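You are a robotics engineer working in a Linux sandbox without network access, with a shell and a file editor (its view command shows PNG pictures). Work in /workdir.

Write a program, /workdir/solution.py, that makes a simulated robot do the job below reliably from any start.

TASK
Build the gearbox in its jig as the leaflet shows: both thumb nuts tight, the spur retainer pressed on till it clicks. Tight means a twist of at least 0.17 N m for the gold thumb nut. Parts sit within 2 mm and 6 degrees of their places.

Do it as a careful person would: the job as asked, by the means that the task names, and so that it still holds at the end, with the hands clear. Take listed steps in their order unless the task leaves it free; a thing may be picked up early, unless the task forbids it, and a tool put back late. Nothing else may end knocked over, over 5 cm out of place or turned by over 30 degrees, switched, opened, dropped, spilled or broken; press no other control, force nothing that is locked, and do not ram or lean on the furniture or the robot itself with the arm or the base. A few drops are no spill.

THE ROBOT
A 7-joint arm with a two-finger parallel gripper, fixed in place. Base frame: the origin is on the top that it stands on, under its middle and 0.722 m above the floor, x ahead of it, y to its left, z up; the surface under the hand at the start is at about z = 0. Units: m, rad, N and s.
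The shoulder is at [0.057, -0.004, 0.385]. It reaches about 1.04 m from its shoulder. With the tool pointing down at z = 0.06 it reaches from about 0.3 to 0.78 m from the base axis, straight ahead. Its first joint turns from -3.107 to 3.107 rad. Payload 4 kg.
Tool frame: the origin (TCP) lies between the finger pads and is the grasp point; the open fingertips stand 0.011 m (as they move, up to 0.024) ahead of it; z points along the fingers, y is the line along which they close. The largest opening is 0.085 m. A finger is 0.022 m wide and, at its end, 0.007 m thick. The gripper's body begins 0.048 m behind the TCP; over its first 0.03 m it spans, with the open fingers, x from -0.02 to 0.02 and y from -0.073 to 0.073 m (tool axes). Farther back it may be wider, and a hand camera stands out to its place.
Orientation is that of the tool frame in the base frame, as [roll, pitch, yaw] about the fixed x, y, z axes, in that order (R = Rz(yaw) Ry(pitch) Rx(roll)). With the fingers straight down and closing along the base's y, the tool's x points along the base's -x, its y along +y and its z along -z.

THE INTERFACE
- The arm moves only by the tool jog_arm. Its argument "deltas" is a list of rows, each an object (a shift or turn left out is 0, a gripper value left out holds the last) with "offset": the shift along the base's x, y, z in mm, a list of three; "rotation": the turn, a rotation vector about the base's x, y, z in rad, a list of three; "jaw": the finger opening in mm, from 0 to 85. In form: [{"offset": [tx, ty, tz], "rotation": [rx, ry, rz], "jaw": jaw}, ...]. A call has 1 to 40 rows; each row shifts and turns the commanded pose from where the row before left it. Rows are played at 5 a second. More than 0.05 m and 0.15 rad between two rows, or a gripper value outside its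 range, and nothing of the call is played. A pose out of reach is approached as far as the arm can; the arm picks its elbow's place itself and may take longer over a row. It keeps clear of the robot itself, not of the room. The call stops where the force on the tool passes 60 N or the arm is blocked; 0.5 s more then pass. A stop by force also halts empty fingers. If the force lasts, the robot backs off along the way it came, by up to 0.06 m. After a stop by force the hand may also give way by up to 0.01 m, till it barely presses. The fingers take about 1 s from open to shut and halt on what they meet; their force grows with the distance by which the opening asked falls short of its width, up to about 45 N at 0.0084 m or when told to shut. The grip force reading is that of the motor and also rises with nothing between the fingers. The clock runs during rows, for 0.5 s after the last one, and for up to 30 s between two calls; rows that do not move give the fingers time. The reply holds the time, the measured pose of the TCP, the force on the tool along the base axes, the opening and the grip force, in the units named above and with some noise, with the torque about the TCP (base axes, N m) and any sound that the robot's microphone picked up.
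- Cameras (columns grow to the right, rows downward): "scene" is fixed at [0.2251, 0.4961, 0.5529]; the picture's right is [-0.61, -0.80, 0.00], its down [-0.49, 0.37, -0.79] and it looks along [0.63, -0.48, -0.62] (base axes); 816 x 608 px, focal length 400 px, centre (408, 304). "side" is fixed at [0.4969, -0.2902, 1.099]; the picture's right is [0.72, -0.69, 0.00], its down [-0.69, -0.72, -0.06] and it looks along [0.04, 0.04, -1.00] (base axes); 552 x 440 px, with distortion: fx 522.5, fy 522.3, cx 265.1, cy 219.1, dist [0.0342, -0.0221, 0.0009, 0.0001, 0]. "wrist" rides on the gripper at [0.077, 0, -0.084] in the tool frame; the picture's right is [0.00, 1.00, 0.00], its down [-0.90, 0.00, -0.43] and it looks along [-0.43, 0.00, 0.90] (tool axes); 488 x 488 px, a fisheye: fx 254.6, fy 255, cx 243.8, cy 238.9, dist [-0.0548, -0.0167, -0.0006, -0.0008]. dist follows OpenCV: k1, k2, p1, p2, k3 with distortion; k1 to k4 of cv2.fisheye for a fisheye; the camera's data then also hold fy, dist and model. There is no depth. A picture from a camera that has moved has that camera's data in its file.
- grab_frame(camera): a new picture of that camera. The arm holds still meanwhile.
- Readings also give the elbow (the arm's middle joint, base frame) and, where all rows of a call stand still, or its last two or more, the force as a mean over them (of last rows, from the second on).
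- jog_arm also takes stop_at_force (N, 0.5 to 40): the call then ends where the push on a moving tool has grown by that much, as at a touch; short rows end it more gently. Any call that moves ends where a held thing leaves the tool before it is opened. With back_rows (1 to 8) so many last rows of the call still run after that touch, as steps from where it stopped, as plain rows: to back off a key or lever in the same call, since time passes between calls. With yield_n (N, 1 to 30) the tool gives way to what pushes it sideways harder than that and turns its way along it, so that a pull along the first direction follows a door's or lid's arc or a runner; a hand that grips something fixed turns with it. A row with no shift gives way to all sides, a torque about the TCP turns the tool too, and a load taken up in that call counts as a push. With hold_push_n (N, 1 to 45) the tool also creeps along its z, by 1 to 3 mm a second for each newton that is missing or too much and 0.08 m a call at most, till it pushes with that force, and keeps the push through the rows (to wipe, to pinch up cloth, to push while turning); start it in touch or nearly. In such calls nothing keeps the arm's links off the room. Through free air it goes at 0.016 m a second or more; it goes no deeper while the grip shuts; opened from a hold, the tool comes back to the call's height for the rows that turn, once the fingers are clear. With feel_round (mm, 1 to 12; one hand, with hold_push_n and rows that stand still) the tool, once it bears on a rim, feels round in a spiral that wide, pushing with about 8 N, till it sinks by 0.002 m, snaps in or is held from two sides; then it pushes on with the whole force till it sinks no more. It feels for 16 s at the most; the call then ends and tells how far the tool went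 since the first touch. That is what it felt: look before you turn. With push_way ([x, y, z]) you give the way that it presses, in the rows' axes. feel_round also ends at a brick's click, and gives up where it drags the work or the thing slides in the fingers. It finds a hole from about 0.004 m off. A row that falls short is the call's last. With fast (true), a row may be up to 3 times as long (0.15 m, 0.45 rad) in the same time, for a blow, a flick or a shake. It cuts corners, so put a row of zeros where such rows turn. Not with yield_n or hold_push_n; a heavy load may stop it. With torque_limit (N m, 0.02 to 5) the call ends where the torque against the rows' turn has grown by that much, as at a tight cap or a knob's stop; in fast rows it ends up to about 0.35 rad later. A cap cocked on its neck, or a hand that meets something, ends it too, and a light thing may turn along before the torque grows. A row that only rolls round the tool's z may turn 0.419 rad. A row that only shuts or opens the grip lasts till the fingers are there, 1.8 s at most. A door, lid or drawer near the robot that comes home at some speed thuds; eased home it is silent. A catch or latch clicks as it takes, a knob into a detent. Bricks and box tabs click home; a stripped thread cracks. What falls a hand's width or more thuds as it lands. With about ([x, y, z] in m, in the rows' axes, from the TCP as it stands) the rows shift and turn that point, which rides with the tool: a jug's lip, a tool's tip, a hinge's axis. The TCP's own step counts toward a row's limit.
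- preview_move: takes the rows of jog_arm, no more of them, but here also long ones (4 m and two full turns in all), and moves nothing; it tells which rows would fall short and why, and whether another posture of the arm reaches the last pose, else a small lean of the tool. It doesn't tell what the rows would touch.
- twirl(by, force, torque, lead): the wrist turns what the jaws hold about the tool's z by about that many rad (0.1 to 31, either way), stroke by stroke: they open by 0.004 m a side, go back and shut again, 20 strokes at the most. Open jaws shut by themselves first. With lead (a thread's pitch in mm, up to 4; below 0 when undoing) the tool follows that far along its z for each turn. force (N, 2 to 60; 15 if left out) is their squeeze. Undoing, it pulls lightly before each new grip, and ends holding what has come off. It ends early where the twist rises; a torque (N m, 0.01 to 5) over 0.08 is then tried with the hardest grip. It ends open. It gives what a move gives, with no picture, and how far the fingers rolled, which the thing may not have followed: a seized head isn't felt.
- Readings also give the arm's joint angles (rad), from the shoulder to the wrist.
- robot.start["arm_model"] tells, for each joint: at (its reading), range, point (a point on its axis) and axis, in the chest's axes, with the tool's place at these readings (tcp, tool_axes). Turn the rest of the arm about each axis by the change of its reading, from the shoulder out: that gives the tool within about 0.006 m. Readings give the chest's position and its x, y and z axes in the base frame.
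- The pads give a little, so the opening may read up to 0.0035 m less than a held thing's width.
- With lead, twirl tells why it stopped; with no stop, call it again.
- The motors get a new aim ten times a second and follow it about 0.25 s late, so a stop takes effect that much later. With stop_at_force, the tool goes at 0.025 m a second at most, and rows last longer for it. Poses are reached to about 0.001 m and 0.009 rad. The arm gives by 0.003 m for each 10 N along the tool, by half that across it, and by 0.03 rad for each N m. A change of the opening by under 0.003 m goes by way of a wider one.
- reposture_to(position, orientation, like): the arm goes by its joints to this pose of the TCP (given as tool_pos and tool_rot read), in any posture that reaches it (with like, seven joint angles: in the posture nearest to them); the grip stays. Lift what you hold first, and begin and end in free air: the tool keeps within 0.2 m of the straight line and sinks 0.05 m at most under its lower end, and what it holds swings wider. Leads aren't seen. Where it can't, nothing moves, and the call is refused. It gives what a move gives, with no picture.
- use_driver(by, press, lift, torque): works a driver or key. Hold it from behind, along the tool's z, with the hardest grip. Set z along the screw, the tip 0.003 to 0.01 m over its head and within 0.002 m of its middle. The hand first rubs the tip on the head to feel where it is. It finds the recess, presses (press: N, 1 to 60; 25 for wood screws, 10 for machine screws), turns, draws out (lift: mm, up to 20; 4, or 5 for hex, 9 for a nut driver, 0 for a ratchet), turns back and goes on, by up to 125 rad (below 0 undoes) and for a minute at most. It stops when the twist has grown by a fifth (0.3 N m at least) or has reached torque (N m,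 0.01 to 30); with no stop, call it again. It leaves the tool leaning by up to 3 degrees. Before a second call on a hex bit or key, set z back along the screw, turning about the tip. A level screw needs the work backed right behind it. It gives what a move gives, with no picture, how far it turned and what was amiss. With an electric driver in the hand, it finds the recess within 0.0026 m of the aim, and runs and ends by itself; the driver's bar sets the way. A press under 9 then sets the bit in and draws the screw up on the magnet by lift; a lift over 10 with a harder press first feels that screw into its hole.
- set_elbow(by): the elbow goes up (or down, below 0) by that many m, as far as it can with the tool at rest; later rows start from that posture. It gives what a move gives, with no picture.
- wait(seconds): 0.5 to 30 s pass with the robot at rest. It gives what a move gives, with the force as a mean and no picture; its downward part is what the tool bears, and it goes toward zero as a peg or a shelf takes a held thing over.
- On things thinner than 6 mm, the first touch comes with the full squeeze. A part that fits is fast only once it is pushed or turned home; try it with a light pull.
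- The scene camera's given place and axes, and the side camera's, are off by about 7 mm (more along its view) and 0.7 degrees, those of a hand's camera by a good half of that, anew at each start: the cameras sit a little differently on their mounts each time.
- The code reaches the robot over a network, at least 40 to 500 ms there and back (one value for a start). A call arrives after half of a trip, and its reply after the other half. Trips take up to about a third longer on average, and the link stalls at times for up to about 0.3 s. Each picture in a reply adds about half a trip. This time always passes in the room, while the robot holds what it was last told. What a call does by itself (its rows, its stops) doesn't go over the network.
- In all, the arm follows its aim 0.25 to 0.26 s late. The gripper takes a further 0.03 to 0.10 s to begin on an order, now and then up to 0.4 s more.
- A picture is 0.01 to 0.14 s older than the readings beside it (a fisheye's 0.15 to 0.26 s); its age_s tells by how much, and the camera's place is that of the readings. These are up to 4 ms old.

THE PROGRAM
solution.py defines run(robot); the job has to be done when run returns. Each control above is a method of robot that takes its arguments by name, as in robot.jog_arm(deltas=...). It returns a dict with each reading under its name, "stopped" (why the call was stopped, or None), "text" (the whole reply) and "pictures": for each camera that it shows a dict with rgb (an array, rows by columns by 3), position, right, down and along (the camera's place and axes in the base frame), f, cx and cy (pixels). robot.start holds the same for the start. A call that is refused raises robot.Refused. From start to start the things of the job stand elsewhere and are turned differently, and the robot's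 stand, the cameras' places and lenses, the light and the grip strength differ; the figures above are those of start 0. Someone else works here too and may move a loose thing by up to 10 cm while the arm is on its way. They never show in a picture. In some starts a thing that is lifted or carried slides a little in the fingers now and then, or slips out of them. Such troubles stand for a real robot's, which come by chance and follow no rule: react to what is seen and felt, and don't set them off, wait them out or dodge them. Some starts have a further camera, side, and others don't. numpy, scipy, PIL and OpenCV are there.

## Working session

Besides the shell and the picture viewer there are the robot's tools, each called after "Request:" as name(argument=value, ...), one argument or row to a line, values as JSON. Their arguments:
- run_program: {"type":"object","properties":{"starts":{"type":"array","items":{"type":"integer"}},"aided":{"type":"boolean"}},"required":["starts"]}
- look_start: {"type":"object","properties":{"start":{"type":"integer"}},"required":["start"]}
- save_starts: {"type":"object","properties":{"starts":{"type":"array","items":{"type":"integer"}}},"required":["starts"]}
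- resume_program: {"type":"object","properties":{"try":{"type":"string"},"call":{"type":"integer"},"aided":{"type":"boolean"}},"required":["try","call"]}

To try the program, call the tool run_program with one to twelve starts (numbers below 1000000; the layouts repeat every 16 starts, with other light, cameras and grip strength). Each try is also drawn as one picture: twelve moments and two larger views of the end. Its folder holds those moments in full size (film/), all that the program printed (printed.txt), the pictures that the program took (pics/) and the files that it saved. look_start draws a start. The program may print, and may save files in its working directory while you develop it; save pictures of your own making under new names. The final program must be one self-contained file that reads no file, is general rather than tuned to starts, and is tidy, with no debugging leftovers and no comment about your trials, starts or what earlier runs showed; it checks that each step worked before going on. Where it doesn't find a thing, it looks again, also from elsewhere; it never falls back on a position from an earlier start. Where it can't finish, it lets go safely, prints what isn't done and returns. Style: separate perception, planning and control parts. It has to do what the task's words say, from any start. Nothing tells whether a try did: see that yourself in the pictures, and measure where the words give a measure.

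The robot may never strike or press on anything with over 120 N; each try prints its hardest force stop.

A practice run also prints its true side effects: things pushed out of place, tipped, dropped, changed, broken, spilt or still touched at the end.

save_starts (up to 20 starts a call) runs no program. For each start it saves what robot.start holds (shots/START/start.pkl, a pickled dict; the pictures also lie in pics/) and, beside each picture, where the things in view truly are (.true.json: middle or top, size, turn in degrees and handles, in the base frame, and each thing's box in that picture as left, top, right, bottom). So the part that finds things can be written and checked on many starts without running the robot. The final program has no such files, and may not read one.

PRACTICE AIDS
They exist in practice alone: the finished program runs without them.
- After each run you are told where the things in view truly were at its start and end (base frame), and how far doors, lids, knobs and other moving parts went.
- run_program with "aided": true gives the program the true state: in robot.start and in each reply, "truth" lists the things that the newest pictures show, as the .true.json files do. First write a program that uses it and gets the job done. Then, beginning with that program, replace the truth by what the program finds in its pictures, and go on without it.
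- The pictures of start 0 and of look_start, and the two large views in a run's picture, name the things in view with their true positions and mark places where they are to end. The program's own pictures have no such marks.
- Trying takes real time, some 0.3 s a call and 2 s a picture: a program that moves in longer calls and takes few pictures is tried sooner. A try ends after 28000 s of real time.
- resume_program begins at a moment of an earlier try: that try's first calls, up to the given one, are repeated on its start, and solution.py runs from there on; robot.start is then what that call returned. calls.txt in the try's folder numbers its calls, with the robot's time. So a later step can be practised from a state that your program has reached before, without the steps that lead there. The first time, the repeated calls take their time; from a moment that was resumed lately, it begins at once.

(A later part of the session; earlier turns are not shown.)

```bash
cd /workdir; cut -c1-200 runs/014_start0/log.txt | awk '/===== 0/,/did not come/' | grep -v "grasp True"; grep -h -A22 "===== 14" runs/014_start3/log.txt | cut -c1-200
```

```text
 161.9 ===== 0 gearbox case call 70 cpu 51
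 161.9  plan direct True w 16 lean 0 tip 10.2 q [-0.2  1.1  0.   1.2 -0.   0.8 -0.3]
 173.9   refit #23 confirm True gearbox case s0.44 at [ 660.5 -124.9   25.5] tilt 0 ERR [-0.5  0.1 -0.5] ttilt 0 dyaw -0.3
 190.9   held #24 d [ 0. -0. -0.] s0.43  [ 0.2 -0.1  0.3] ttilt 0 dyaw 0.0 | prior  [ 0.2 -0.1  0.3] ttilt 0 dyaw 0.1
 202.6   touch [-0.5  0.   3. ] F [ 1.6  0.4 -2.4]
 207.2   refit #25 seat True gearbox case s0.47 at [ 590.3 -174.4   37.5] tilt 0 ERR [-0.7 -0.4 -0.5] ttilt 0 dyaw 0.1
 207.2 ===== 1 large blue bearing call 97 cpu 54
 212.5   refit #26 measure_hosts True gearbox case s0.44 at [ 590.3 -174.3   37.5] tilt 0 ERR [-0.7 -0.3 -0.5] ttilt 0 dyaw 0.2
 212.5  plan direct True w 28 lean 0 tip 3.6 q [-0.5  1.   0.   1.7 -0.   0.5  0.2]
 219.1   refit #27 confirm True large blue bearing s0.66 at [ 495.6 -239.9    4. ] tilt 0 ERR [0.6 0.1 0. ] ttilt 0
 236.4   held #28 d [0. 0. 0.] s0.51  [ 0.5 -0.5 -0.3] ttilt 0 | prior  [ 0.5 -0.5 -0.3] ttilt 0
 247.3   touch [1.  0.4 3.1] F [-0.6  0.3  0.8]
 251.9   refit #29 seat True large blue bearing s0.68 at [ 614.1 -197.3   25. ] tilt 0 ERR [ 0.1 -0.3  0. ] ttilt 0
 251.9 ===== 2 small red bearing call 126 cpu 56
 257.1   refit #30 measure_hosts True gearbox case s0.42 at [ 590.5 -174.2   37.5] tilt 0 ERR [-0.5 -0.2 -0.5] ttilt 0 dyaw 0.1
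 257.1  plan direct True w 22 lean 0 tip 3.6 q [-0.   1.   0.   1.8 -0.   0.4  0. ]
 265.5   refit #31 confirm False gearbox cover s0.09 at [445.5  80.   15.5] tilt 0 ERR [-1.5 -2.  -0.5] ttilt 0 dyaw 0.7
 265.5   refit #31 confirm True small red bearing s0.67 at [529.4  -5.1   4. ] tilt 0 ERR [ 0.4 -0.1  0. ] ttilt 0
 275.7   creep True [ 1.4 -0.   0.5] F [-0.1  0.2  0.6]
 284.0   held #32 d [0. 0. 0.] s0.47  [-0.2 -0.1 -0. ] ttilt 0 | prior  [-0.2 -0.1 -0. ] ttilt 0
 293.1   creep True [1.1 0.2 0.1] F [0.8 0.3 0. ]
 295.6   touch [ 0.5 -0.3  3.1] F [0.2 0.4 0.3]
 300.2   refit #33 seat True small red bearing s0.67 at [ 566.8 -150.6   25. ] tilt 0 ERR [-0.2 -0.6  0. ] ttilt 0
 300.2 ===== 3 idler pin call 157 cpu 59
 305.1   refit #34 measure_hosts True gearbox case s0.34 at [ 591.6 -174.5   37.5] tilt 0 ERR [ 0.6  0.5 -0.5] ttilt 0 dyaw -0.3
 305.1  plan direct True w 8 lean 0 tip 9.5 q [-0.1  1.   0.   1.6 -0.   0.6  0.3]
 312.2   refit #35 confirm True idler pin s0.52 at [583.2 -35.3  11. ] tilt 0 ERR [ 0.2  0.7 -0. ] ttilt 0
 327.3   held #36 d [-0.7 -0.   0. ] s0.31  [-0.8 -0.6 -0.1] ttilt 0 | prior  [-0.1 -0.4 -0.1] ttilt 0
 338.8   touch [ 0.5  1.6 11. ] F [0.4 0.2 0.2]
 338.8   >> jog_arm the tool went since the first touch: [-0.0026, -0.0003, -0.008] / stopped in row 10: it sank and bears again, or is held from two sides F [0.0, 0.5, 1.2]
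 343.4   press 12 {'feel_round': 3} [ 586.  -168.4   54.9] F [-1.1  0.2  6.9] open 7.5
 345.9   touch [ 0.6 -0.6  2.7] F [-1.8  0.8  4.5]
 351.0   refit #37 seat True idler pin s0.73 at [ 593.4 -167.5   32. ] tilt 0 ERR [6.4 2.5 0. ] ttilt 0
 351.0 ===== 4 idler gear call 188 cpu 61
 354.8   refit #38 measure_hosts True gearbox case s0.23 at [ 591.7 -174.4   37.5] tilt 0 ERR [ 0.7 -0.4 -0.5] ttilt 0 dyaw -0.4
 354.8  plan direct True w 31 lean 0 tip 2.0 q [-0.7  1.4  0.   0.6 -0.   1.2  0.9]
 362.6   refit #39 confirm True idler gear s0.62 at [ 618.  -430.4    6. ] tilt 0 ERR [ 1.  -0.4  0. ] ttilt 0
 372.7   creep True [0.2 0.8 0.6] F [ 0.1 -0.4  0.1]
 383.1   held #40 d [0. 0. 0.] s0.53  [ 0.6 -0.5  0.1] ttilt 0 | prior  [ 0.6 -0.5  0.1] ttilt 0
 385.8   SLID jog_arm t 387.0 [-1.7 -0.1  0.2] tilt 0 open 30.6
 392.3   creep True [-0.8 -0.6 -0.5] F [0.  0.2 0.2]
 395.2   touch [ 0.5 -0.5  2.9] F [-0.5 -0.4  3.9]
 399.7   refit #41 seat True idler gear s0.62 at [ 585.8 -169.9   35. ] tilt 0 ERR [-0.2 -0.9  0. ] ttilt 0
 399.7 ===== 5 differential gear call 218 cpu 63
 404.5   refit #42 measure_hosts True large blue bearing s0.66 at [ 614.5 -197.2   25. ] tilt 0 ERR [-0.5 -0.2  0. ] ttilt 0
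 404.5  plan direct True w 12 lean 10 tip 24.0 q [-0.5  1.3  0.   0.7  0.1  1.  -0.4]
 412.9   refit #43 confirm True differential gear s0.57 at [ 716.1 -359.3   21. ] tilt 0 ERR [ 0.1 -1.3 -0. ] ttilt 0
 432.6   held #44 d [0. 0. 0.] s0.45  [ 0.7 -0.4 -0.1] ttilt 0 | prior  [ 0.7 -0.4 -0.1] ttilt 0
 444.7   touch [-0.4  0.   3.3] F [ 0.2 -0.4  0.4]
 449.2   refit #45 seat True differential gear s0.52 at [ 613.6 -198.    42. ] tilt 0 ERR [-0.4 -1.   0. ] ttilt 0
 449.2 ===== 6 top shaft call 249 cpu 64
 454.9   refit #46 measure_hosts True small red bearing s0.66 at [ 566.6 -150.    25. ] tilt 0 ERR [-0.4 -0.   0. ] ttilt 0
 454.9  plan direct True w 8 lean 20 tip 35.0 q [-0.6  1.3  0.   0.7  0.1  0.8 -0.3]
 463.7   refit #47 confirm True top shaft s0.58 at [ 719.7 -465.9   31. ] tilt 0 ERR [-0.3 -0.9  0. ] ttilt 0
 483.5   held #48 d [0. 0. 0.] s0.20  [ 0.8 -0.3  0.1] ttilt 0 | prior  [ 0.8 -0.3  0.1] ttilt 0
 492.7   creep True [-1.1 -0.2 -0.1] F [ 0.6  0.4 -1.8]
 495.7   touch [-0.1 -0.   3. ] F [ 0.3 -0.6  0. ]
 500.2   refit #49 seat True top shaft s0.47 at [ 565.1 -150.7   52. ] tilt 0 ERR [-0.9 -0.7  0. ] ttilt 0
 500.2 ===== 7 gearbox cover call 280 cpu 66
 506.9   refit #50 measure_hosts True gearbox case s0.40 at [ 591.6 -173.9   37.5] tilt 0 ERR [ 0.6  0.1 -0.5] ttilt 0 dyaw 0.2
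 506.9  plan direct True w 59 lean 0 tip 5.0 q [ 0.1  0.9  0.   2.  -0.   0.2 -1. ]
 518.3   refit #51 confirm True gearbox cover s0.59 at [446.5  81.2  15.5] tilt 0 ERR [-0.5 -0.8 -0.5] ttilt 0 dyaw -0.3
 537.6   held #52 d [-0.4  0.   0. ] s0.35  [-0.   0.4  0.2] ttilt 0 dyaw -0.2 | prior  [0.2 0.1 0.2] ttilt 0 dyaw 0.1
 546.8   creep True [-1.1 -0.1  0.3] F [-0.4 -0.7 -0.7]
 554.8   touch [-0.1 -1.   2.7] F [0.1 0.3 0.9]
 559.4   refit #53 seat True gearbox cover s0.52 at [ 592.  -175.5   36.5] tilt 0 ERR [ 0.  -0.5 -0.5] ttilt 0 dyaw 0.5
 559.4 ===== 8 gold thumb nut call 312 cpu 68
 567.2   refit #54 measure_hosts True gearbox cover s0.50 at [ 592.4 -175.1   36.5] tilt 0 ERR [ 0.4 -0.1 -0.5] ttilt 0 dyaw 0.5
 567.2  plan direct True w 22 lean 0 tip 3.0 q [-0.7  1.3  0.   0.9 -0.   1.   0.9]
 574.0   refit #55 confirm True gold thumb nut s0.50 at [ 552.8 -442.     6. ] tilt 0 ERR [-0.2  0.   0. ] ttilt 0
 591.7   held #56 d [0. 0. 0.] s0.58  [ 0.3  0.3 -0.1] ttilt 1 | prior  [ 0.3  0.3 -0.1] ttilt 1
 602.4   touch [-0.7  0.2 15.7] F [-0.6  0.9  0.6]
 602.4   >> jog_arm the tool went since the first touch: [-0.0002, 0.0005, -0.0007] F [0.0, 4.3, 7.0]
 620.3   press 12 {'feel_round': 3} [ 645.9 -228.3   81.3] F [-1.3  1.3  7.4] open 21.6
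 623.1   touch [ 0.  -0.1  8.3] F [0.1 1.3 0.5]
 628.1   refit #57 seat True gold thumb nut s0.47 at [ 645.3 -229.4   59.3] tilt 0 ERR [-0.7 -0.4 -0.7] ttilt 0
 637.3   >> twirl fingers rolled: 16.057 / strokes: 6 F [1.0, 0.2, 0.4]
 700.3   >> jog_arm out of reach, approached as far as the arm can: row 7 (row 7: joint 7 at its end (1 is at the shoulder); short by 0.0 m and 0.105 rad) F [0.4, 0.1, -0.5]
 703.0   >> jog_arm out of reach, approached as far as the arm can: row 1 (row 1: joint 7 at its end (1 is at the shoulder); short by 0.001 m and 0.105 rad) F [-0.6, 0.0, 0.8]
 704.0   >> jog_arm out of reach, approached as far as the arm can: row 1 (row 1: joint 7 at its end (1 is at the shoulder); short by 0.001 m and 0.105 rad) F [1.3, 0.0, -0.2]
 705.1   >> jog_arm out of reach, approached as far as the arm can: row 1 (row 1: joint 7 at its end (1 is at the shoulder); short by 0.001 m and 0.105 rad) F [0.5, -0.5, 0.3]
 706.2   creep True [-1.4  0.4 -2.2] F [ 0.5 -0.5  0.3]
 706.2   >> twirl fingers rolled: 0.0 / strokes: 0 / stopped: the grip shut on nothing F [-1.3, -1.1, 0.5]
 726.8 !! gold thumb nut: it did not come tight
1481.3 ===== 14 spur retainer call 582 cpu 88
1485.4   refit #86 measure_hosts True yellow spur gear s0.64 at [ 245.7 -507.7   68. ] tilt 0 ERR [0.7 0.3 0. ] ttilt 0
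1485.4  plan direct True w 16.5 lean 0 tip 3.0 q [-1.5  0.9  0.   2.3 -0.  -0.1  0.2]
1490.9   refit #87 confirm True spur retainer s0.56 at [  95.8 -307.1    7. ] tilt 0 ERR [-0.2 -0.1  0. ] ttilt 0
1501.6   grasp True 16.5 16.5 22.7 F [ 0.  -0.1  0.1]
1508.9   held #88 d [0.5 0.  0. ] s0.37  [-0.2 -1.2 -0.3] ttilt 0 | prior  [-0.3 -0.7 -0.3] ttilt 0
1517.0   >> jog_arm heard: snap F [0.5, -0.5, 0.0]
1519.9   touch [-0.6 -0.4  3.1] F [ 0.5 -0.5  0. ]
1522.7   press 10 {} [ 245.3 -507.5   99. ] F [-1.3  0.7  9.2] open 16.5
1522.7   SLID jog_arm t 1525.5 [-0.8 -0.1 -3. ] tilt 1 open 16.4
1525.5   press 15 {} [ 246.  -508.2   96. ] F [-1.5  1.1 13.7] open 16.4
1528.3   press 20 {} [ 246.2 -508.4   96. ] F [-2.1  2.8 19.4] open 16.4
1531.1   press 25 {} [ 246.3 -508.7   95.9] F [-2.8  4.8 24.6] open 16.4
1533.9   press 35 {} [ 246.6 -509.2   95.8] F [-3.   7.4 34. ] open 16.4
1536.7   press 45 {} [ 246.8 -509.5   95.7] F [-4.7  9.9 44.3] open 16.4
1542.8   refit #89 seat True spur retainer s0.39 at [ 245.9 -508.1   79. ] tilt 0 ERR [ 0.9 -1.1  0. ] ttilt 0
1555.7   touch [ 0.4 -0.6 10.9] F [ 0.2  0.1 -0.2]
1558.5   press 10 {} [ 246.2 -509.7  109.7] F [-0.3  1.4  9.2] open 0.0
1561.3   press 15 {} [ 246.4 -509.9  109.6] F [-0.6  1.9 14.5] open 0.0
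1564.0   press 20 {} [ 246.5 -510.9  109.7] F [-1.1  3.4 19.6] open 0.0
1566.8   press 25 {} [ 246.7 -511.1  109.6] F [-1.8  4.6 24.7] open 0.0
1569.5   press 35 {} [ 247.  -511.3  109.5] F [-3.   7.6 34.2] open 0.0
1572.4   press 45 {} [ 247.3 -511.3  109.4] F [-4.3 10.7 44.2] open 0.0
```

```bash
cd /workdir && for s in 1 5 6 9 11 13; do echo "--- $s"; awk '/===== 14/,0' runs/014_start$s/log.txt | grep -v "refit.*\(hosts\|confirm\)\|plan\|open 0.0\|press [234]5" | cut -c1-170; done; grep -h "heard" runs/014_*/log.txt | sed 's/.*heard/heard/; s/ F .*//' | sort | uniq -c
```

```text
--- 1
1439.9 ===== 14 spur retainer call 650 cpu 96
1461.3   grasp True 16.5 16.9 40.1 F [-0.1 -0.1  0.1]
1468.5   held #94 d [0. 0. 0.] s0.39  [-0.4 -0.3  0.3] ttilt 0 | prior  [-0.4 -0.3  0.3] ttilt 0
1475.8   >> jog_arm heard: snap F [1.1, -0.6, -0.1]
1478.5   touch [0.6 0.1 3.3] F [ 1.1 -0.6 -0.1]
1481.2   press 10 {} [215.8 507.6 100.9] F [ 0.1 -2.3  9.4] open 16.9
1483.9   press 15 {} [215.9 507.8 100.8] F [-0.2 -3.  14.5] open 16.9
1486.5   press 20 {} [215.9 508.3 100.7] F [-0.3 -3.8 19.6] open 16.9
1489.2   SLID jog_arm t 1491.9 [-2.5 -0.3 -2.3] tilt 2 open 16.9
1500.1   refit #95 seat False spur retainer s0.12 at [219.7 497.3  79. ] tilt 0 ERR [-0.3  0.3  0. ] ttilt 0
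1500.1 !! spur retainer: it is not seen in its place
1514.2  inspect #97 spur retainer True guess [219.7 497.1  79. ] 0.00 | spur retainer s0.46 at [220.2 496.9  79. ] tilt 0 ERR [ 0.2 -0.1  0. ] ttilt 0
1530.1   touch [-0.1  0.5 10.9] F [ 0.2 -0.4  1.2]
1548.4 !! The gearbox is built.
1549.7 end cpu 102
--- 5
1218.9 ===== 14 spur retainer call 591 cpu 86
1234.7   grasp True 16.5 16.2 34.4 F [-0.   0.   0.5]
1240.2   held #94 d [-1.2 -0.   0. ] s0.39  [-1.2  0.3  0.5] ttilt 0 | prior  [-0.  -0.1  0.5] ttilt 0
1247.0   >> jog_arm heard: snap F [0.0, -0.4, -0.2]
1249.6   touch [-0.2 -0.9  3.1] F [ 0.  -0.4 -0.2]
1252.3   press 10 {} [ 605.  -185.2   99.9] F [-3.   0.4  9.5] open 16.2
1254.9   press 15 {} [ 605.5 -185.2   99.8] F [-4.7  0.7 14.6] open 16.2
1257.6   press 20 {} [ 606.1 -185.8   98.9] F [-5.7  1.6 19.1] open 16.2
1257.6   SLID jog_arm t 1260.2 [-1.9  0.7 -3.4] tilt 2 open 16.2
1270.7   refit #95 seat True spur retainer s0.40 at [ 604.2 -185.6   79. ] tilt 0 ERR [ 1.2 -0.6  0. ] ttilt 0
1280.7   creep True [ 0.2 -1.5  0.5] F [ 0.3 -0.2  0. ]
1283.5   touch [ 0.4  0.5 10.8] F [-0.4  0.   1. ]
1301.7 !! The gearbox is built.
1303.1 end cpu 88
--- 6
1359.2 ===== 14 spur retainer call 614 cpu 83
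1380.6   grasp True 16.5 16.2 22.0 F [ 0.2 -0.1  0.2]
1385.9   held #94 d [0. 0. 0.] s0.34  [0.1 0.6 0.2] ttilt 0 | prior  [0.1 0.6 0.2] ttilt 0
1391.2   >> jog_arm heard: snap F [-0.3, 1.3, 0.8]
1393.8   touch [-0.3  0.   3.3] F [-0.3  1.3  0.8]
1396.3   press 10 {} [ 196.5 -457.3   99.9] F [-1.6  1.9  9.9] open 16.2
1396.3   SLID jog_arm t 1398.9 [ 0.9 -0.1 -2. ] tilt 1 open 16.2
1398.9   press 15 {} [ 196.9 -457.4   97.9] F [-2.3  3.1 13.8] open 16.2
1398.9   SLID jog_arm t 1401.5 [-0.6  0.  -1.9] tilt 1 open 16.2
1401.5   press 20 {} [ 196.4 -457.7   96. ] F [-2.7  4.5 18.9] open 16.2
1414.1   refit #95 seat True spur retainer s0.38 at [ 195.1 -458.2   79. ] tilt 0 ERR [-0.9 -0.2  0. ] ttilt 0
1423.7   touch [ 0.4 -0.  10.8] F [0.4 0.7 0.6]
1426.3   press 10 {} [ 196.5 -458.2  109.9] F [-0.5  1.6  9.3] open 0.1
1428.9   press 15 {} [ 196.5 -458.6  109.8] F [-0.9  2.7 14.7] open 0.1
1431.5   press 20 {} [ 196.4 -458.7  109.6] F [-1.1  3.8 19.5] open 0.1
1441.5 !! The gearbox is built.
1442.7 end cpu 84
--- 9
1307.8 ===== 14 spur retainer call 623 cpu 91
1324.0   creep True [ 0.2 -1.1  0.4] F [-0.1  0.2  0.8]
1325.4   grasp True 16.5 16.5 44.0 F [-0.2  0.1  0.3]
1331.2   held #99 d [-0.7  0.  -0. ] s0.34  [-0.9 -0.7 -0.1] ttilt 0 | prior  [-0.2 -0.4 -0.1] ttilt 0
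1337.5   >> jog_arm heard: snap F [0.0, -0.2, 0.2]
1340.0   touch [-0.4  0.   3.2] F [ 0.  -0.2  0.2]
1342.6   press 10 {} [295.8 292.4  99.9] F [-1.2 -0.6  9.3] open 16.5
1345.2   press 15 {} [296.1 292.8  99.9] F [-1.6 -1.  15. ] open 16.5
1347.7   press 20 {} [296.6 293.   99.2] F [-2.2 -1.4 19.4] open 16.5
1347.7   SLID jog_arm t 1350.3 [-0.7 -0.  -3.8] tilt 1 open 16.3
1360.4   refit #100 seat True spur retainer s0.29 at [296.3 293.2  79. ] tilt 0 ERR [0.3 0.2 0. ] ttilt 0
1370.8   touch [ 1.1  0.1 10.9] F [-0.2 -0.2  0.6]
1388.5 !! The gearbox is built.
1389.7 end cpu 93
--- 11
1539.7 ===== 14 spur retainer call 758 cpu 103
1554.7   grasp True 16.5 16.5 29.7 F [0.2 0.1 0.3]
1560.9   held #142 d [ 1. -0.  0.] s0.37  [ 1.  -0.2  0.5] ttilt 0 | prior  [0.  0.1 0.5] ttilt 0
1565.2   >> jog_arm heard: snap F [-0.2, 0.0, -0.2]
1567.9   touch [ 1.1 -0.6  3.4] F [-0.2  0.  -0.2]
1570.4   press 10 {} [ 603.9 -185.6   98.9] F [-1.6  0.3  9.2] open 16.5
1570.4   SLID jog_arm t 1573.0 [-0.5  0.5 -1.5] tilt 2 open 16.5
1573.0   press 15 {} [ 604.6 -185.7   97.4] F [-2.3  0.3 13.7] open 16.5
1575.5   press 20 {} [ 604.9 -185.8   96. ] F [-3.9  0.8 19.3] open 16.5
1580.6   SLID jog_arm t 1583.2 [-0.  -0.9 -1.4] tilt 2 open 16.5
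1587.9   refit #143 seat True spur retainer s0.37 at [ 604.  -185.8   79. ] tilt 0 ERR [ 1.  -0.8  0. ] ttilt 0
1599.7   touch [ 0.  -0.  10.8] F [-0.3  0.3  1. ]
1602.2   press 10 {} [ 604.9 -185.5  110. ] F [-1.7  0.5  9.3] open 0.1
1604.8   press 15 {} [ 605.  -185.6  109.8] F [-2.8  0.9 14.5] open 0.1
1607.3   press 20 {} [ 605.4 -185.8  109.8] F [-5.1  1.2 19.8] open 0.1
1617.2 !! The gearbox is built.
1618.5 end cpu 105
--- 13
1313.9 ===== 14 spur retainer call 606 cpu 85
1334.8   creep True [-0.1  0.6 -1.1] F [-0.8 -0.4  0.2]
1336.4   grasp True 16.5 16.8 28.5 F [0.  0.2 0.1]
1343.8   held #92 d [0. 0. 0.] s0.22  [ 0.5 -0.1 -0.5] ttilt 0 | prior  [ 0.5 -0.1 -0.5] ttilt 0
1351.4   >> jog_arm heard: snap F [-0.4, 0.2, 0.3]
1354.2   touch [0.  0.5 3.3] F [-0.4  0.2  0.3]
1356.8   press 10 {} [296.8 292.9  98.7] F [-1.5 -1.1  9.6] open 16.8
1359.5   press 15 {} [296.9 293.2  98.5] F [-2.8 -1.3 14.8] open 16.8
1359.5   SLID jog_arm t 1362.2 [-0.1 -0.2 -2.4] tilt 1 open 16.8
1362.2   press 20 {} [296.7 292.9  96.1] F [-2.6 -1.8 18.3] open 16.8
1375.6   refit #93 seat True spur retainer s0.33 at [296.2 292.4  79. ] tilt 0 ERR [ 0.2 -0.6  0. ] ttilt 0
1386.8   touch [ 0.5 -0.  10.9] F [-0.7 -0.1 -0.1]
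1405.4 !! The gearbox is built.
1406.7 end cpu 87
      7 heard: snap
```

```bash
cd /workdir; for s in 2; do echo "--- $s"; awk '/===== 7/,/did not come/' runs/014_start$s/log.txt | grep -v "grasp True" | cut -c1-190; done; echo --- 1; awk '/===== 8/,/===== 12/' runs/014_start1/log.txt | grep -v "grasp True\|confirm True\|plan direct\|out of reach" | cut -c1-190; for s in 3 5 6 9 11 13; do echo $s; grep -h "twirl\|joint 7" runs/014_start$s/log.txt | cut -c8-100 | sed 's/>> twirl fingers//; s/ F .*//; s/>> jog_arm out of.*/J7/; s/stopped: the twist.*/TIGHT/' | tr '\n' ' '; echo; done
```

```text
--- 2
 441.6 ===== 7 gearbox cover call 277 cpu 70
 450.4   refit #51 measure_hosts True gearbox case s0.32 at [ 594.  -311.8   37.5] tilt 0 ERR [ 3.   4.2 -0.5] ttilt 0 dyaw -0.4
 450.4  plan direct True w 59 lean 20 tip 15.0 q [-0.2  1.   0.   1.7 -0.2  0.8 -0.2]
 462.2   refit #52 confirm True gearbox cover s0.58 at [472.7 -47.3  15.5] tilt 0 ERR [ 0.7 -0.3 -0.5] ttilt 0 dyaw 0.0
 472.7   SLID jog_arm t 474.2 [-1.2  0.  14.1] tilt 24 open 58.8
 474.2   SLID reposture_to t 483.5 [-2.  -0.4  4.7] tilt 32 open 58.8
 483.5   SLID reposture_to t 484.9 [ 2.3  0.3 -4.8] tilt 23 open 58.8
 486.0   held #53 d [-1.2 -0.   0.4] s0.18  [-3.1  3.2 13.4] ttilt 24 dyaw -1.9 | prior  [-4.   4.1 13.4] ttilt 24 dyaw -0.5
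 493.5   SLID jog_arm t 495.5 [ 0.7 -0.4 -2.8] tilt 17 open 58.8
 495.5   touch [ 2.2 -1.  62.1] F [ 1.3 -0.8 -0.3]
 495.5   >> jog_arm the tool went since the first touch: [0.0027, 0.0015, -0.0057] / stopped in row 10: it sank and bears again, or is held from two sides F [-0.6, 0.3, 0.5]
 495.5   SLID jog_arm t 503.0 [-0.9  2.  -6.1] tilt 9 open 58.8
 503.0   press 12 {'feel_round': 3} [ 614.  -325.1   93.5] F [0.8 0.2 4.2] open 58.8
 505.5   touch [ 0.9 -0.4 39.1] F [-1.4  0.4  0.1]
 505.5   >> jog_arm the tool went since the first touch: [-0.0013, -0.0022, -0.0012] F [-0.4, 0.8, 7.7]
 522.8   press 12 {'feel_round': 3} [ 612.9 -327.8   92. ] F [-1.6  0.7  6.4] open 58.8
 523.7   SLID jog_arm t 525.3 [ 0.1 -0.6 -1.5] tilt 10 open 58.8
 525.3   touch [-0.7  0.8 37. ] F [ 1.  -0.1 -1.5]
 525.3   >> jog_arm the tool went since the first touch: [0.0016, 0.0014, -0.0008] F [-2.9, 2.3, 8.0]
 542.5   press 12 {'feel_round': 3} [ 613.8 -325.9   90.5] F [-1.4  0.9  6.4] open 58.8
 544.9   touch [ 0.6 -0.2 35.9] F [-0.7  0.6  0.1]
 544.9   SLID jog_arm t 547.6 [-0.3  2.   5.9] tilt 20 open 58.9
 547.6 !! gearbox cover: it did not go into its place
 556.7   held #54 d [-1.6  0.   0.6] s0.18  [-0.3  4.3  7.9] ttilt 19 dyaw 4.5 | prior  [1.  5.5 7.9] ttilt 19 dyaw 6.2
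 556.7   SLID jog_arm t 561.8 [ -0.1   0.8 -12. ] tilt 0 open 58.5
 561.8   touch [-0.2 -0.5  5.8] F [0.4 0.  1.1]
 578.0  inspect #56 gearbox cover True guess [ 434.6 -111.9   13.5] 0.00 | gearbox cover s0.58 at [ 437.  -115.4   15.5] tilt 0 ERR [ 0.  -0.4 -0.5] ttilt 0 dyaw 0.2
 584.7   refit #57 measure_hosts True gearbox case s0.40 at [ 591.8 -316.    37.5] tilt 0 ERR [ 0.8  0.  -0.5] ttilt 0 dyaw -0.7
 584.7  plan direct True w 59 lean 0 tip 5.0 q [-0.4  0.9  0.   2.1 -0.   0.1 -2.1]
 591.9   refit #58 confirm True gearbox cover s0.46 at [ 437.2 -115.6   15.5] tilt 0 ERR [ 0.2 -0.6 -0.5] ttilt 0 dyaw 0.3
 611.5   held #59 d [-0.7  0.   0. ] s0.31  [-0.6  0.3 -0.3] ttilt 0 dyaw 0.3 | prior  [-0.1 -0.2 -0.3] ttilt 0 dyaw 0.2
 626.6   touch [ 0.1 -0.   2.8] F [-0.2  0.2 -1.3]
 630.6   refit #60 seat True gearbox cover s0.47 at [ 592.9 -315.9   36.5] tilt 0 ERR [ 0.9  0.1 -0.5] ttilt 0 dyaw 0.5
 630.6 ===== 8 gold thumb nut call 357 cpu 76
 639.5   refit #61 measure_hosts True gearbox cover s0.47 at [ 592.3 -315.7   36.5] tilt 0 ERR [ 0.3  0.3 -0.5] ttilt 0 dyaw 0.4
 639.5  plan direct True w 22 lean 0 tip 3.0 q [-0.7  1.1  0.   1.5 -0.   0.6  1.2]
 645.0   refit #62 confirm True gold thumb nut s0.48 at [ 497.8 -335.4    6. ] tilt 0 ERR [-0.2  0.6 -0. ] ttilt 0
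 661.3   held #63 d [-1.  0.  0.] s0.69  [-0.3  0.4  0.1] ttilt 0 | prior  [0.7 0.4 0.1] ttilt 0
 670.6   touch [-0.5 -0.6 15.6] F [-0.4 -0.4 -0.7]
 670.6   >> jog_arm the tool went since the first touch: [-0.0005, 0.0005, -0.007] / stopped in row 10: it sank and bears again, or is held from two sides F [-0.1, 0.7, 1.0]
 673.2   press 12 {'feel_round': 3} [ 646.5 -370.8   80.7] F [-3.1  1.   5.1] open 21.9
 675.9   touch [ 0.6 -0.1  8.5] F [ 0.4  0.3 -0.1]
 680.6   refit #64 seat True gold thumb nut s0.52 at [ 645.5 -370.6   59.5] tilt 0 ERR [-0.5  0.4 -0.5] ttilt 0
 688.5   >> twirl fingers rolled: 16.057 / strokes: 6 F [-0.1, -0.1, 0.1]
 750.8   >> jog_arm out of reach, approached as far as the arm can: row 6 (row 6: joint 7 at its end (1 is at the shoulder); short by 0.001 m and 0.087 rad) F [0.2, -0.1, -1.7]
 753.4   >> jog_arm out of reach, approached as far as the arm can: row 1 (row 1: joint 7 at its end (1 is at the shoulder); short by 0.0 m and 0.087 rad) F [-0.6, 0.3, 0.2]
 754.3   >> jog_arm out of reach, approached as far as the arm can: row 1 (row 1: joint 7 at its end (1 is at the shoulder); short by 0.001 m and 0.087 rad) F [0.7, 0.1, 0.1]
 755.2   >> jog_arm out of reach, approached as far as the arm can: row 1 (row 1: joint 7 at its end (1 is at the shoulder); short by 0.0 m and 0.087 rad) F [-0.3, -0.3, 0.6]
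 756.1   >> jog_arm out of reach, approached as far as the arm can: row 1 (row 1: joint 7 at its end (1 is at the shoulder); short by 0.001 m and 0.087 rad) F [0.6, -0.5, -0.3]
 757.0   creep True [-3.4  2.2 -1.7] F [ 0.6 -0.5 -0.3]
 757.0   >> twirl fingers rolled: 0.0 / strokes: 0 / stopped: the grip shut on nothing F [-0.8, -2.1, 0.0]
 776.2 !! gold thumb nut: it did not come tight
--- 1
 488.7 ===== 8 gold thumb nut call 312 cpu 78
 493.0   refit #54 measure_hosts True gearbox cover s0.48 at [245.3 520.4  36.5] tilt 0 ERR [ 0.3  0.4 -0.5] ttilt 0 dyaw 0.6
 508.4   SLID reposture_to t 509.5 [ 0.1 -0.6  4.5] tilt 2 open 21.8
 512.8   held #56 d [3.2 0.  0. ] s0.59  [-3.8  0.   4. ] ttilt 2 | prior  [-0.6  0.4  4. ] ttilt 2
 519.7   creep True [-0.6 -0.1  1.2] F [-1.6 -0.4  7.4]
 521.1   touch [-0.5 -0.6 20.5] F [ 0.2  0.2 -0.4]
 521.1   >> jog_arm the tool went since the first touch: [-0.0022, -0.0005, -0.0079] / stopped in row 10: it sank and bears again, or is held from two sides F [-0.8, 0.4, 0.4]
 524.4   press 12 {'feel_round': 3} [300.8 574.6  85. ] F [-2.2 -1.6  6. ] open 21.7
 527.0   touch [-0.1  0.2 12.8] F [-0.2  0.3 -0.4]
 527.0   >> jog_arm the tool went since the first touch: [-0.0013, -0.0025, 0.0002] / stopped in row 10: it sank and bears again, or is held from two sides F [1.4, -0.1, -0.4]
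 537.1   press 12 {'feel_round': 3} [299.7 572.4  85. ] F [-1.  -1.5  7.3] open 21.7
 539.7   touch [ 0.   0.4 13. ] F [0.2 0.  0.6]
 541.5 !! gold thumb nut: it did not go into its place
 546.5   held #57 d [0. 0. 0.] s0.59  [-3.  -0.4  3.6] ttilt 0 | prior  [-3.  -0.4  3.6] ttilt 0
 551.2   touch [ 0.1  0.1 11.8] F [-0.4 -0.5  0.6]
 569.3  inspect #59 gold thumb nut True guess [292.7 376.4   7.2] 0.00 | gold thumb nut s0.70 at [295.9 376.6   6. ] tilt 0 ERR [-0.1 -0.4 -0. ] ttilt 0
 578.1   refit #60 measure_hosts True gearbox cover s0.43 at [245.3 520.4  36.5] tilt 0 ERR [ 0.3  0.4 -0.5] ttilt 0 dyaw 0.3
 598.5   held #62 d [0. 0. 0.] s0.66  [0.5 0.4 0.1] ttilt 0 | prior  [0.5 0.4 0.1] ttilt 0
 606.2   touch [ 0.  -0.4 15.9] F [-0.5  0.3  0.4]
 606.2   >> jog_arm the tool went since the first touch: [-0.0014, 0.0006, -0.0006] F [3.0, -2.2, 8.8]
 623.8   press 12 {'feel_round': 3} [299.  574.6  80.1] F [-0.4  0.4  7.3] open 22.2
 626.1   touch [0.  0.  8.3] F [0.4 0.4 0.8]
 630.0   refit #63 seat True gold thumb nut s0.69 at [298.2 575.4  59.3] tilt 0 ERR [ 0.2  0.4 -0.7] ttilt 0
 639.8   >> twirl fingers rolled: 14.661 / strokes: 6 F [-0.7, -0.3, -0.9]
 707.8   >> twirl fingers rolled: 14.661 / strokes: 6 F [0.3, 0.6, -0.6]
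 774.3   >> twirl fingers rolled: 8.604 / strokes: 7 / stopped: the twist at the wrist rose to the torque asked for F [-0.2, 0.2, -0.1]
 833.9 ===== 9 gold thumb nut call 405 cpu 81
 840.1   refit #64 measure_hosts True gearbox cover s0.41 at [244.9 520.3  36.5] tilt 0 ERR [-0.1  0.3 -0.5] ttilt 0 dyaw 0.1
 861.5   held #66 d [-0.7  0.   0. ] s0.61  [ 0.4 -0.2 -0.4] ttilt 0 | prior  [ 0.3  0.6 -0.4] ttilt 0
 871.0   touch [-0.7 -0.3  9. ] F [0.4 0.  0. ]
 874.9   refit #67 seat True gold thumb nut s0.50 at [189.3 465.6  60. ] tilt 0 ERR [-0.7 -0.4 -0. ] ttilt 0
 883.9   >> twirl fingers rolled: 16.598 / strokes: 6 F [-0.2, -0.6, 0.5]
 953.8   creep True [-0.8 -0.7 -2.6] F [-1.6  0.1 -0.3]
 953.8   >> twirl fingers rolled: 0.0 / strokes: 3 / stopped: the arm has no room for the strokes F [0.2, -0.6, -0.4]
 978.6   creep True [-0.8 -0.4 -2.6] F [-0.4  0.2  0.5]
 978.6   >> twirl fingers rolled: 0.0 / strokes: 3 / stopped: the arm has no room for the strokes F [-0.2, 0.0, 0.2]
1003.8   creep True [-0.8 -0.4 -2.5] F [1.1 0.  0.3]
1003.8   >> twirl fingers rolled: 0.0 / strokes: 3 / stopped: the arm has no room for the strokes F [-0.3, -0.8, 0.4]
1028.8   creep True [-0.8 -0.5 -2.5] F [-0.1 -0.1  0.4]
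1028.8   >> twirl fingers rolled: 0.0 / strokes: 3 / stopped: the arm has no room for the strokes F [-0.5, 0.0, 1.3]
1052.5 !! gold thumb nut: it did not come tight
1065.8  inspect #69 gold thumb nut True guess [189.3 465.6  61.2] 0.00 | gold thumb nut s0.62 at [189.7 466.1  57. ] tilt 0 ERR [-0.3  0.1  0. ] ttilt 0
1076.6   >> twirl fingers rolled: 14.137 / strokes: 6 F [-0.6, -0.9, -0.7]
1142.5   >> twirl fingers rolled: 7.173 / strokes: 5 / stopped: the twist at the wrist rose to the torque asked for F [-0.7, 0.0, -0.3]
1184.8 ===== 10 large blue bearing call 487 cpu 85
1189.3   refit #70 measure_hosts True differential gear s0.82 at [266.9 544.1  42. ] tilt 0 ERR [-0.1 -0.9  0. ] ttilt 0
1189.3   refit #70 measure_hosts True gearbox cover s0.49 at [244.4 521.   36.5] tilt 0 ERR [-0.6  0.   0.5] ttilt 0 dyaw -0.3
1206.0   creep True [ 0.  -0.7 -0.8] F [-0.2  0.3 -0.1]
1215.4   held #72 d [0. 0. 0.] s0.69  [-0.3 -0.1  0.2] ttilt 0 | prior  [-0.3 -0.1  0.2] ttilt 0
1225.2   touch [0.2 0.1 4.2] F [1.1 0.9 1.4]
1229.1   refit #73 seat True large blue bearing s0.67 at [267.2 543.9  52. ] tilt 0 ERR [ 0.2 -0.1  0. ] ttilt 0
1229.1 ===== 11 small red bearing call 519 cpu 87
1233.7   refit #74 measure_hosts True top shaft s0.70 at [221.8 496.5  52. ] tilt 0 ERR [1.8 0.5 0. ] ttilt 0
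1233.7   refit #74 measure_hosts True gearbox cover s0.44 at [245.6 523.8  36.5] tilt 0 ERR [1.6 2.8 0.5] ttilt 0 dyaw 0.3
1259.2   held #76 d [0. 0. 0.] s0.53  [-0.2  0.1 -0.3] ttilt 0 | prior  [-0.2  0.1 -0.3] ttilt 0
1266.4   creep True [ 0.8 -0.5 -0.4] F [ 0.2 -0.8 -0.9]
1268.0   touch [ 0.5  0.3 38.1] F [-0.1  1.   1.2]
1268.0   >> jog_arm the tool went since the first touch: [0.0019, -0.0012, 0.0] F [0.0, -0.3, 8.0]
1285.3   press 12 {'feel_round': 3} [222.9 492.1 111.8] F [-0.2 -0.2  7.8] open 21.9
1287.8   touch [-0.1  0.  38.1] F [-0.1 -0.1  0.5]
1289.2 !! small red bearing: it did not go into its place
1293.6   held #77 d [0. 0. 0.] s0.45  [-0.3  0.3 -0.2] ttilt 0 | prior  [-0.3  0.3 -0.2] ttilt 0
1298.6   touch [ 0.  -0.   8.2] F [0.2 1.  0.3]
1313.3  inspect #79 small red bearing True guess [280.6 364.3   4. ] 0.00 | small red bearing s0.64 at [280.7 364.5   4. ] tilt 0 ERR [-0.3  0.5  0. ] ttilt 0
1318.7   refit #80 measure_hosts True top shaft s0.68 at [221.2 496.4  52. ] tilt 0 ERR [0.2 0.4 0. ] ttilt 0
1318.7   refit #80 measure_hosts True gearbox cover s0.38 at [244.3 520.3  36.5] tilt 0 ERR [ 0.3 -0.7  0.5] ttilt 0 dyaw -0.4
1339.2   held #82 d [0. 0. 0.] s0.45  [ 0.2 -0.7  0. ] ttilt 0 | prior  [ 0.2 -0.7  0. ] ttilt 0
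1351.1   touch [-0.1 -0.4  3.1] F [-0.7 -0.4  0.4]
1355.0   refit #83 seat True small red bearing s0.64 at [221.  495.9  52. ] tilt 0 ERR [ 0.  -0.1  0. ] ttilt 0
1355.0 ===== 12 slipper plate call 592 cpu 91
3
   rolled: 14.835 / strokes: 6    rolled: 14.835 / strokes: 6    rolled: 8.762 / strokes: 7 / TIGHT    rolled: 15.01 / strokes: 6    rolled: 15.184 / strokes: 6    rolled: 12.427 / strokes: 9    rolled: 7.051 / strokes: 8 / TIGHT 
5
   rolled: 14.486 / strokes: 6    rolled: 14.486 / strokes: 6    rolled: 9.32 / strokes: 6 / TIGHT    rolled: 17.104 / strokes: 6    rolled: 17.104 / strokes: 6    rolled: 3.875 / strokes: 3 / TIGHT 
6
   rolled: 17.977 / strokes: 6   J7   J7   J7   J7   J7    rolled: 12.531 / strokes: 7   J7   J7   J7   J7   J7    rolled: 6.807 / strokes: 8 / TIGHT    rolled: 16.93 / strokes: 6   J7   J7   J7   J7    rolled: 15.359 / strokes: 6   J7    rolled: 5.55 / strokes: 6   J7   J7   J7   J7   J7    rolled: 0.541 / strokes: 2 / TIGHT 
9
   rolled: 15.01 / strokes: 6    rolled: 15.184 / strokes: 6    rolled: 7.784 / strokes: 5 / TIGHT    rolled: 14.661 / strokes: 6    rolled: 14.661 / strokes: 6    rolled: 8.587 / strokes: 6 / TIGHT 
11
   rolled: 14.486 / strokes: 6    rolled: 14.486 / strokes: 6    rolled: 9.32 / strokes: 6 / TIGHT    rolled: 14.486 / strokes: 6    rolled: 14.486 / strokes: 6    rolled: 9.32 / strokes: 6 / TIGHT 
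13
   rolled: 15.01 / strokes: 6    rolled: 15.01 / strokes: 6    rolled: 7.767 / strokes: 5 / TIGHT    rolled: 14.661 / strokes: 6    rolled: 14.661 / strokes: 6    rolled: 8.604 / strokes: 6 / TIGHT 
```

View /workdir/runs/014_start0/film.png

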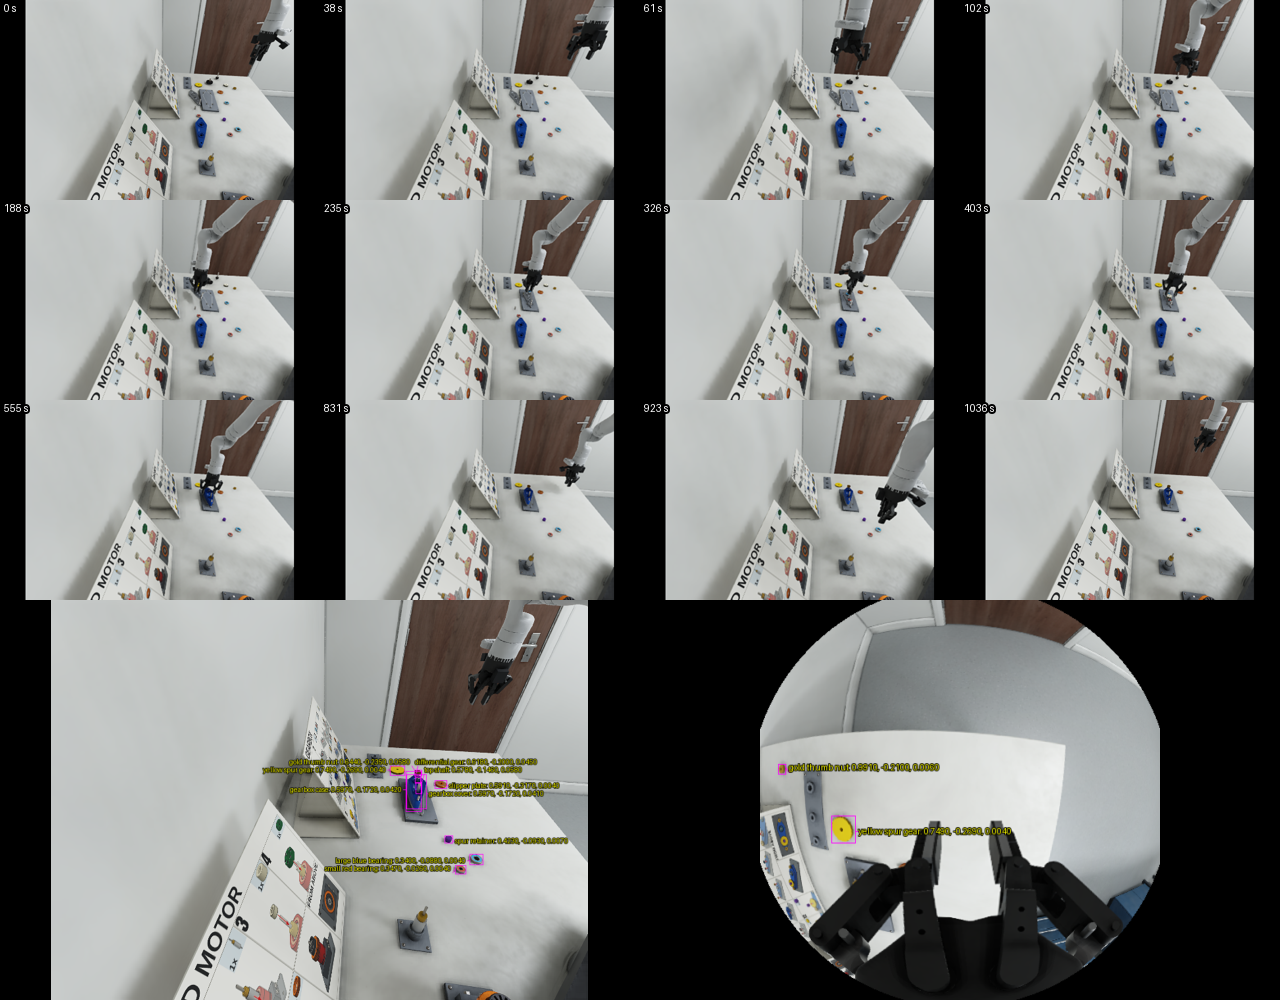

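```bash
cd /workdir; for s in 0 1 3 5 6 9 11 13; do grep -h "=====\|SLID\|left the\|!!" runs/014_start$s/log.txt | awk -v s=$s '/=====/{h=$3" "$4" "$5; next} h!~/^14/{print s, h, $0}' | cut -c1-150; done; for s in 7; do echo "--- $s"; awk '/===== 6/,0' runs/014_start$s/log.txt | grep -v "confirm True\|inspect.*False\|REFUSED" | cut -c1-190; done
```

```text
0 4 idler gear  385.8   SLID jog_arm t 387.0 [-1.7 -0.1  0.2] tilt 0 open 30.6
0 8 gold thumb  726.8 !! gold thumb nut: it did not come tight
0 8 gold thumb 1031.8 !! Stopped because the gold thumb nut was not found. Not built in: gold thumb nut, gold thumb nut, large blue bearing, small red
1 8 gold thumb  508.4   SLID reposture_to t 509.5 [ 0.1 -0.6  4.5] tilt 2 open 21.8
1 8 gold thumb  541.5 !! gold thumb nut: it did not go into its place
1 9 gold thumb 1052.5 !! gold thumb nut: it did not come tight
1 11 small red 1289.2 !! small red bearing: it did not go into its place
3 3 idler pin  319.8   SLID jog_arm t 321.5 [-4.9  0.1 -0.1] tilt 1 open 7.5
3 6 top shaft  525.2   SLID reposture_to t 530.4 [-2.   0.3  2.5] tilt 1 open 7.3
3 6 top shaft  564.4   SLID jog_arm t 581.8 [ 0.2  0.1 -2.1] tilt 1 open 8.1
3 8 gold thumb  700.5   SLID jog_arm t 712.0 [-0.1  0.6 -2.3] tilt 0 open 22.1
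5 11 small red 1051.1   >> reposture_to stopped: the held thing left the tool F [0.6, -0.1, 1.6]
5 11 small red 1051.1   SLID reposture_to t 1053.3 [-55.  -95.   61.4] tilt 0 open 0.1
5 11 small red 1053.3 !! small red bearing: it slipped out of the fingers
6 4 idler gear  331.8   SLID reposture_to t 335.6 [-0.8  0.4 -2.3] tilt 0 open 30.4
6 7 gearbox cover  465.6   SLID reposture_to t 474.6 [-0.1 -0.3  2.7] tilt 4 open 58.8
6 7 gearbox cover  482.4   SLID jog_arm t 489.6 [-0.7  0.1 -2.7] tilt 0 open 58.8
6 7 gearbox cover  489.6   SLID jog_arm t 507.0 [-0.4 -0.1 -3.2] tilt 0 open 58.8
6 9 gold thumb  813.7   SLID jog_arm t 814.4 [-0.   0.  -1.9] tilt 0 open 21.1
6 10 large blue 1071.8 !! large blue bearing: it is not where it was seen
6 13 yellow spur 1261.7   SLID reposture_to t 1263.5 [ 0.3 -0.2  2.3] tilt 0 open 52.0
6 13 yellow spur 1296.0 !! yellow spur gear: it did not go into its place
9 5 differential gear  374.4   SLID jog_arm t 375.8 [-4.8 -0.3  0.5] tilt 0 open 12.0
9 6 top shaft  420.6 !! top shaft: the fingers did not get hold of it
9 6 top shaft  569.6   SLID jog_arm t 571.0 [-1.6  0.  -0.6] tilt 0 open 8.1
9 7 gearbox cover  607.9   SLID reposture_to t 612.0 [1.7 0.4 0.4] tilt 0 open 58.5
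11 7 gearbox cover  835.0   SLID jog_arm t 839.5 [ 0.3  0.1 -3. ] tilt 6 open 58.7
11 7 gearbox cover  854.9   SLID jog_arm t 855.7 [0.1 0.5 1.6] tilt 0 open 58.7
11 12 slipper plate 1477.1   SLID jog_arm t 1478.5 [1.4 0.1 1.1] tilt 0 open 37.0
13 3 idler pin  300.2   SLID jog_arm t 301.7 [-5.4  0.3  0.3] tilt 0 open 7.7
13 3 idler pin  337.1 !! idler pin: it did not go into its place
13 3 idler pin  373.1   SLID jog_arm t 374.6 [-5.9 -0.1  0.3] tilt 0 open 7.8
13 5 differential gear  472.8   SLID jog_arm t 474.5 [-7.  -0.4  3. ] tilt 1 open 12.3
--- 7
 370.1 ===== 6 top shaft call 250 cpu 59
 373.6   refit #47 measure_hosts True small red bearing s0.69 at [407.7 295.1  25. ] tilt 0 ERR [-0.3  0.1  0. ] ttilt 0
 373.6  plan direct True w 8 lean 10 tip 35.0 q [0.3 1.3 0.  0.6 0.2 1.1 2.1]
 388.0   grasp True 8 7.9 33.1 F [-0.2 -0.   0.1]
 396.7   held #49 d [0. 0. 0.] s0.48  [-0.4  0.  -0.3] ttilt 0 | prior  [-0.4  0.  -0.3] ttilt 0
 405.9   touch [-0.1  0.2  3.1] F [-0.7  0.4  0.4]
 409.6   refit #50 seat True top shaft s0.37 at [407.3 294.7  52. ] tilt 0 ERR [-0.7 -0.3  0. ] ttilt 0
 409.6 ===== 7 gearbox cover call 279 cpu 60
 413.6   refit #51 measure_hosts True gearbox case s0.35 at [440.2 298.6  37.5] tilt 0 ERR [-1.8  2.6 -0.5] ttilt 0 dyaw -2.7
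 413.6  plan direct True w 59 lean 0 tip 15.0 q [ 1.1  1.   0.   1.6 -0.   0.5 -1.1]
 436.4   grasp True 59 59.0 32.9 F [-0.1  0.3  0.2]
 441.9   held #53 d [-0. -0. -0.] s0.37  [ 0.3  0.3 -0.3] ttilt 0 dyaw -1.1 | prior  [ 0.3  0.3 -0.3] ttilt 0 dyaw -0.5
 448.6   SLID jog_arm t 453.0 [-0.6  0.6 -2.8] tilt 5 open 59.0
 453.0   touch [ 1.4 -0.  35.8] F [ 3.4  0.1 -1.4]
 453.0   >> jog_arm the tool went since the first touch: [0.0017, 0.0003, -0.0004] / stopped in row 10: it sank and bears again, or is held from two sides F [-0.6, 0.2, 1.0]
 461.3   press 12 {'feel_round': 3} [475.3 298.3  86.4] F [ 0.8 -1.5  6.5] open 59.0
 463.6   touch [ 0.5  0.1 34.9] F [-1.5 -0.4  0.2]
 463.6   SLID jog_arm t 466.4 [ 0.9 -0.8  7.4] tilt 7 open 59.0
 466.4 !! gearbox cover: it did not go into its place
 469.1   SLID reposture_to t 470.1 [ 1.3 -0.1  3.8] tilt 15 open 59.0
 471.2   held #54 d [-1.3  0.   0. ] s0.18  [-3.6 -0.5  8.6] ttilt 15 dyaw -0.1 | prior  [-2.4 -0.3  8.6] ttilt 15 dyaw -0.4
 471.2   SLID jog_arm t 472.6 [-0.5  0.6 -1.9] tilt 12 open 59.0
 472.6   touch [ 0.1 -0.1 42.1] F [ 1.  -0.8 -1.1]
 658.5 !! Stopped because the gearbox cover was not found. Not built in: gearbox cover, gold thumb nut, gold thumb nut, large blue bearing, small red bearing, slipper plate, yellow spur gear
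 664.9 end cpu 85
```

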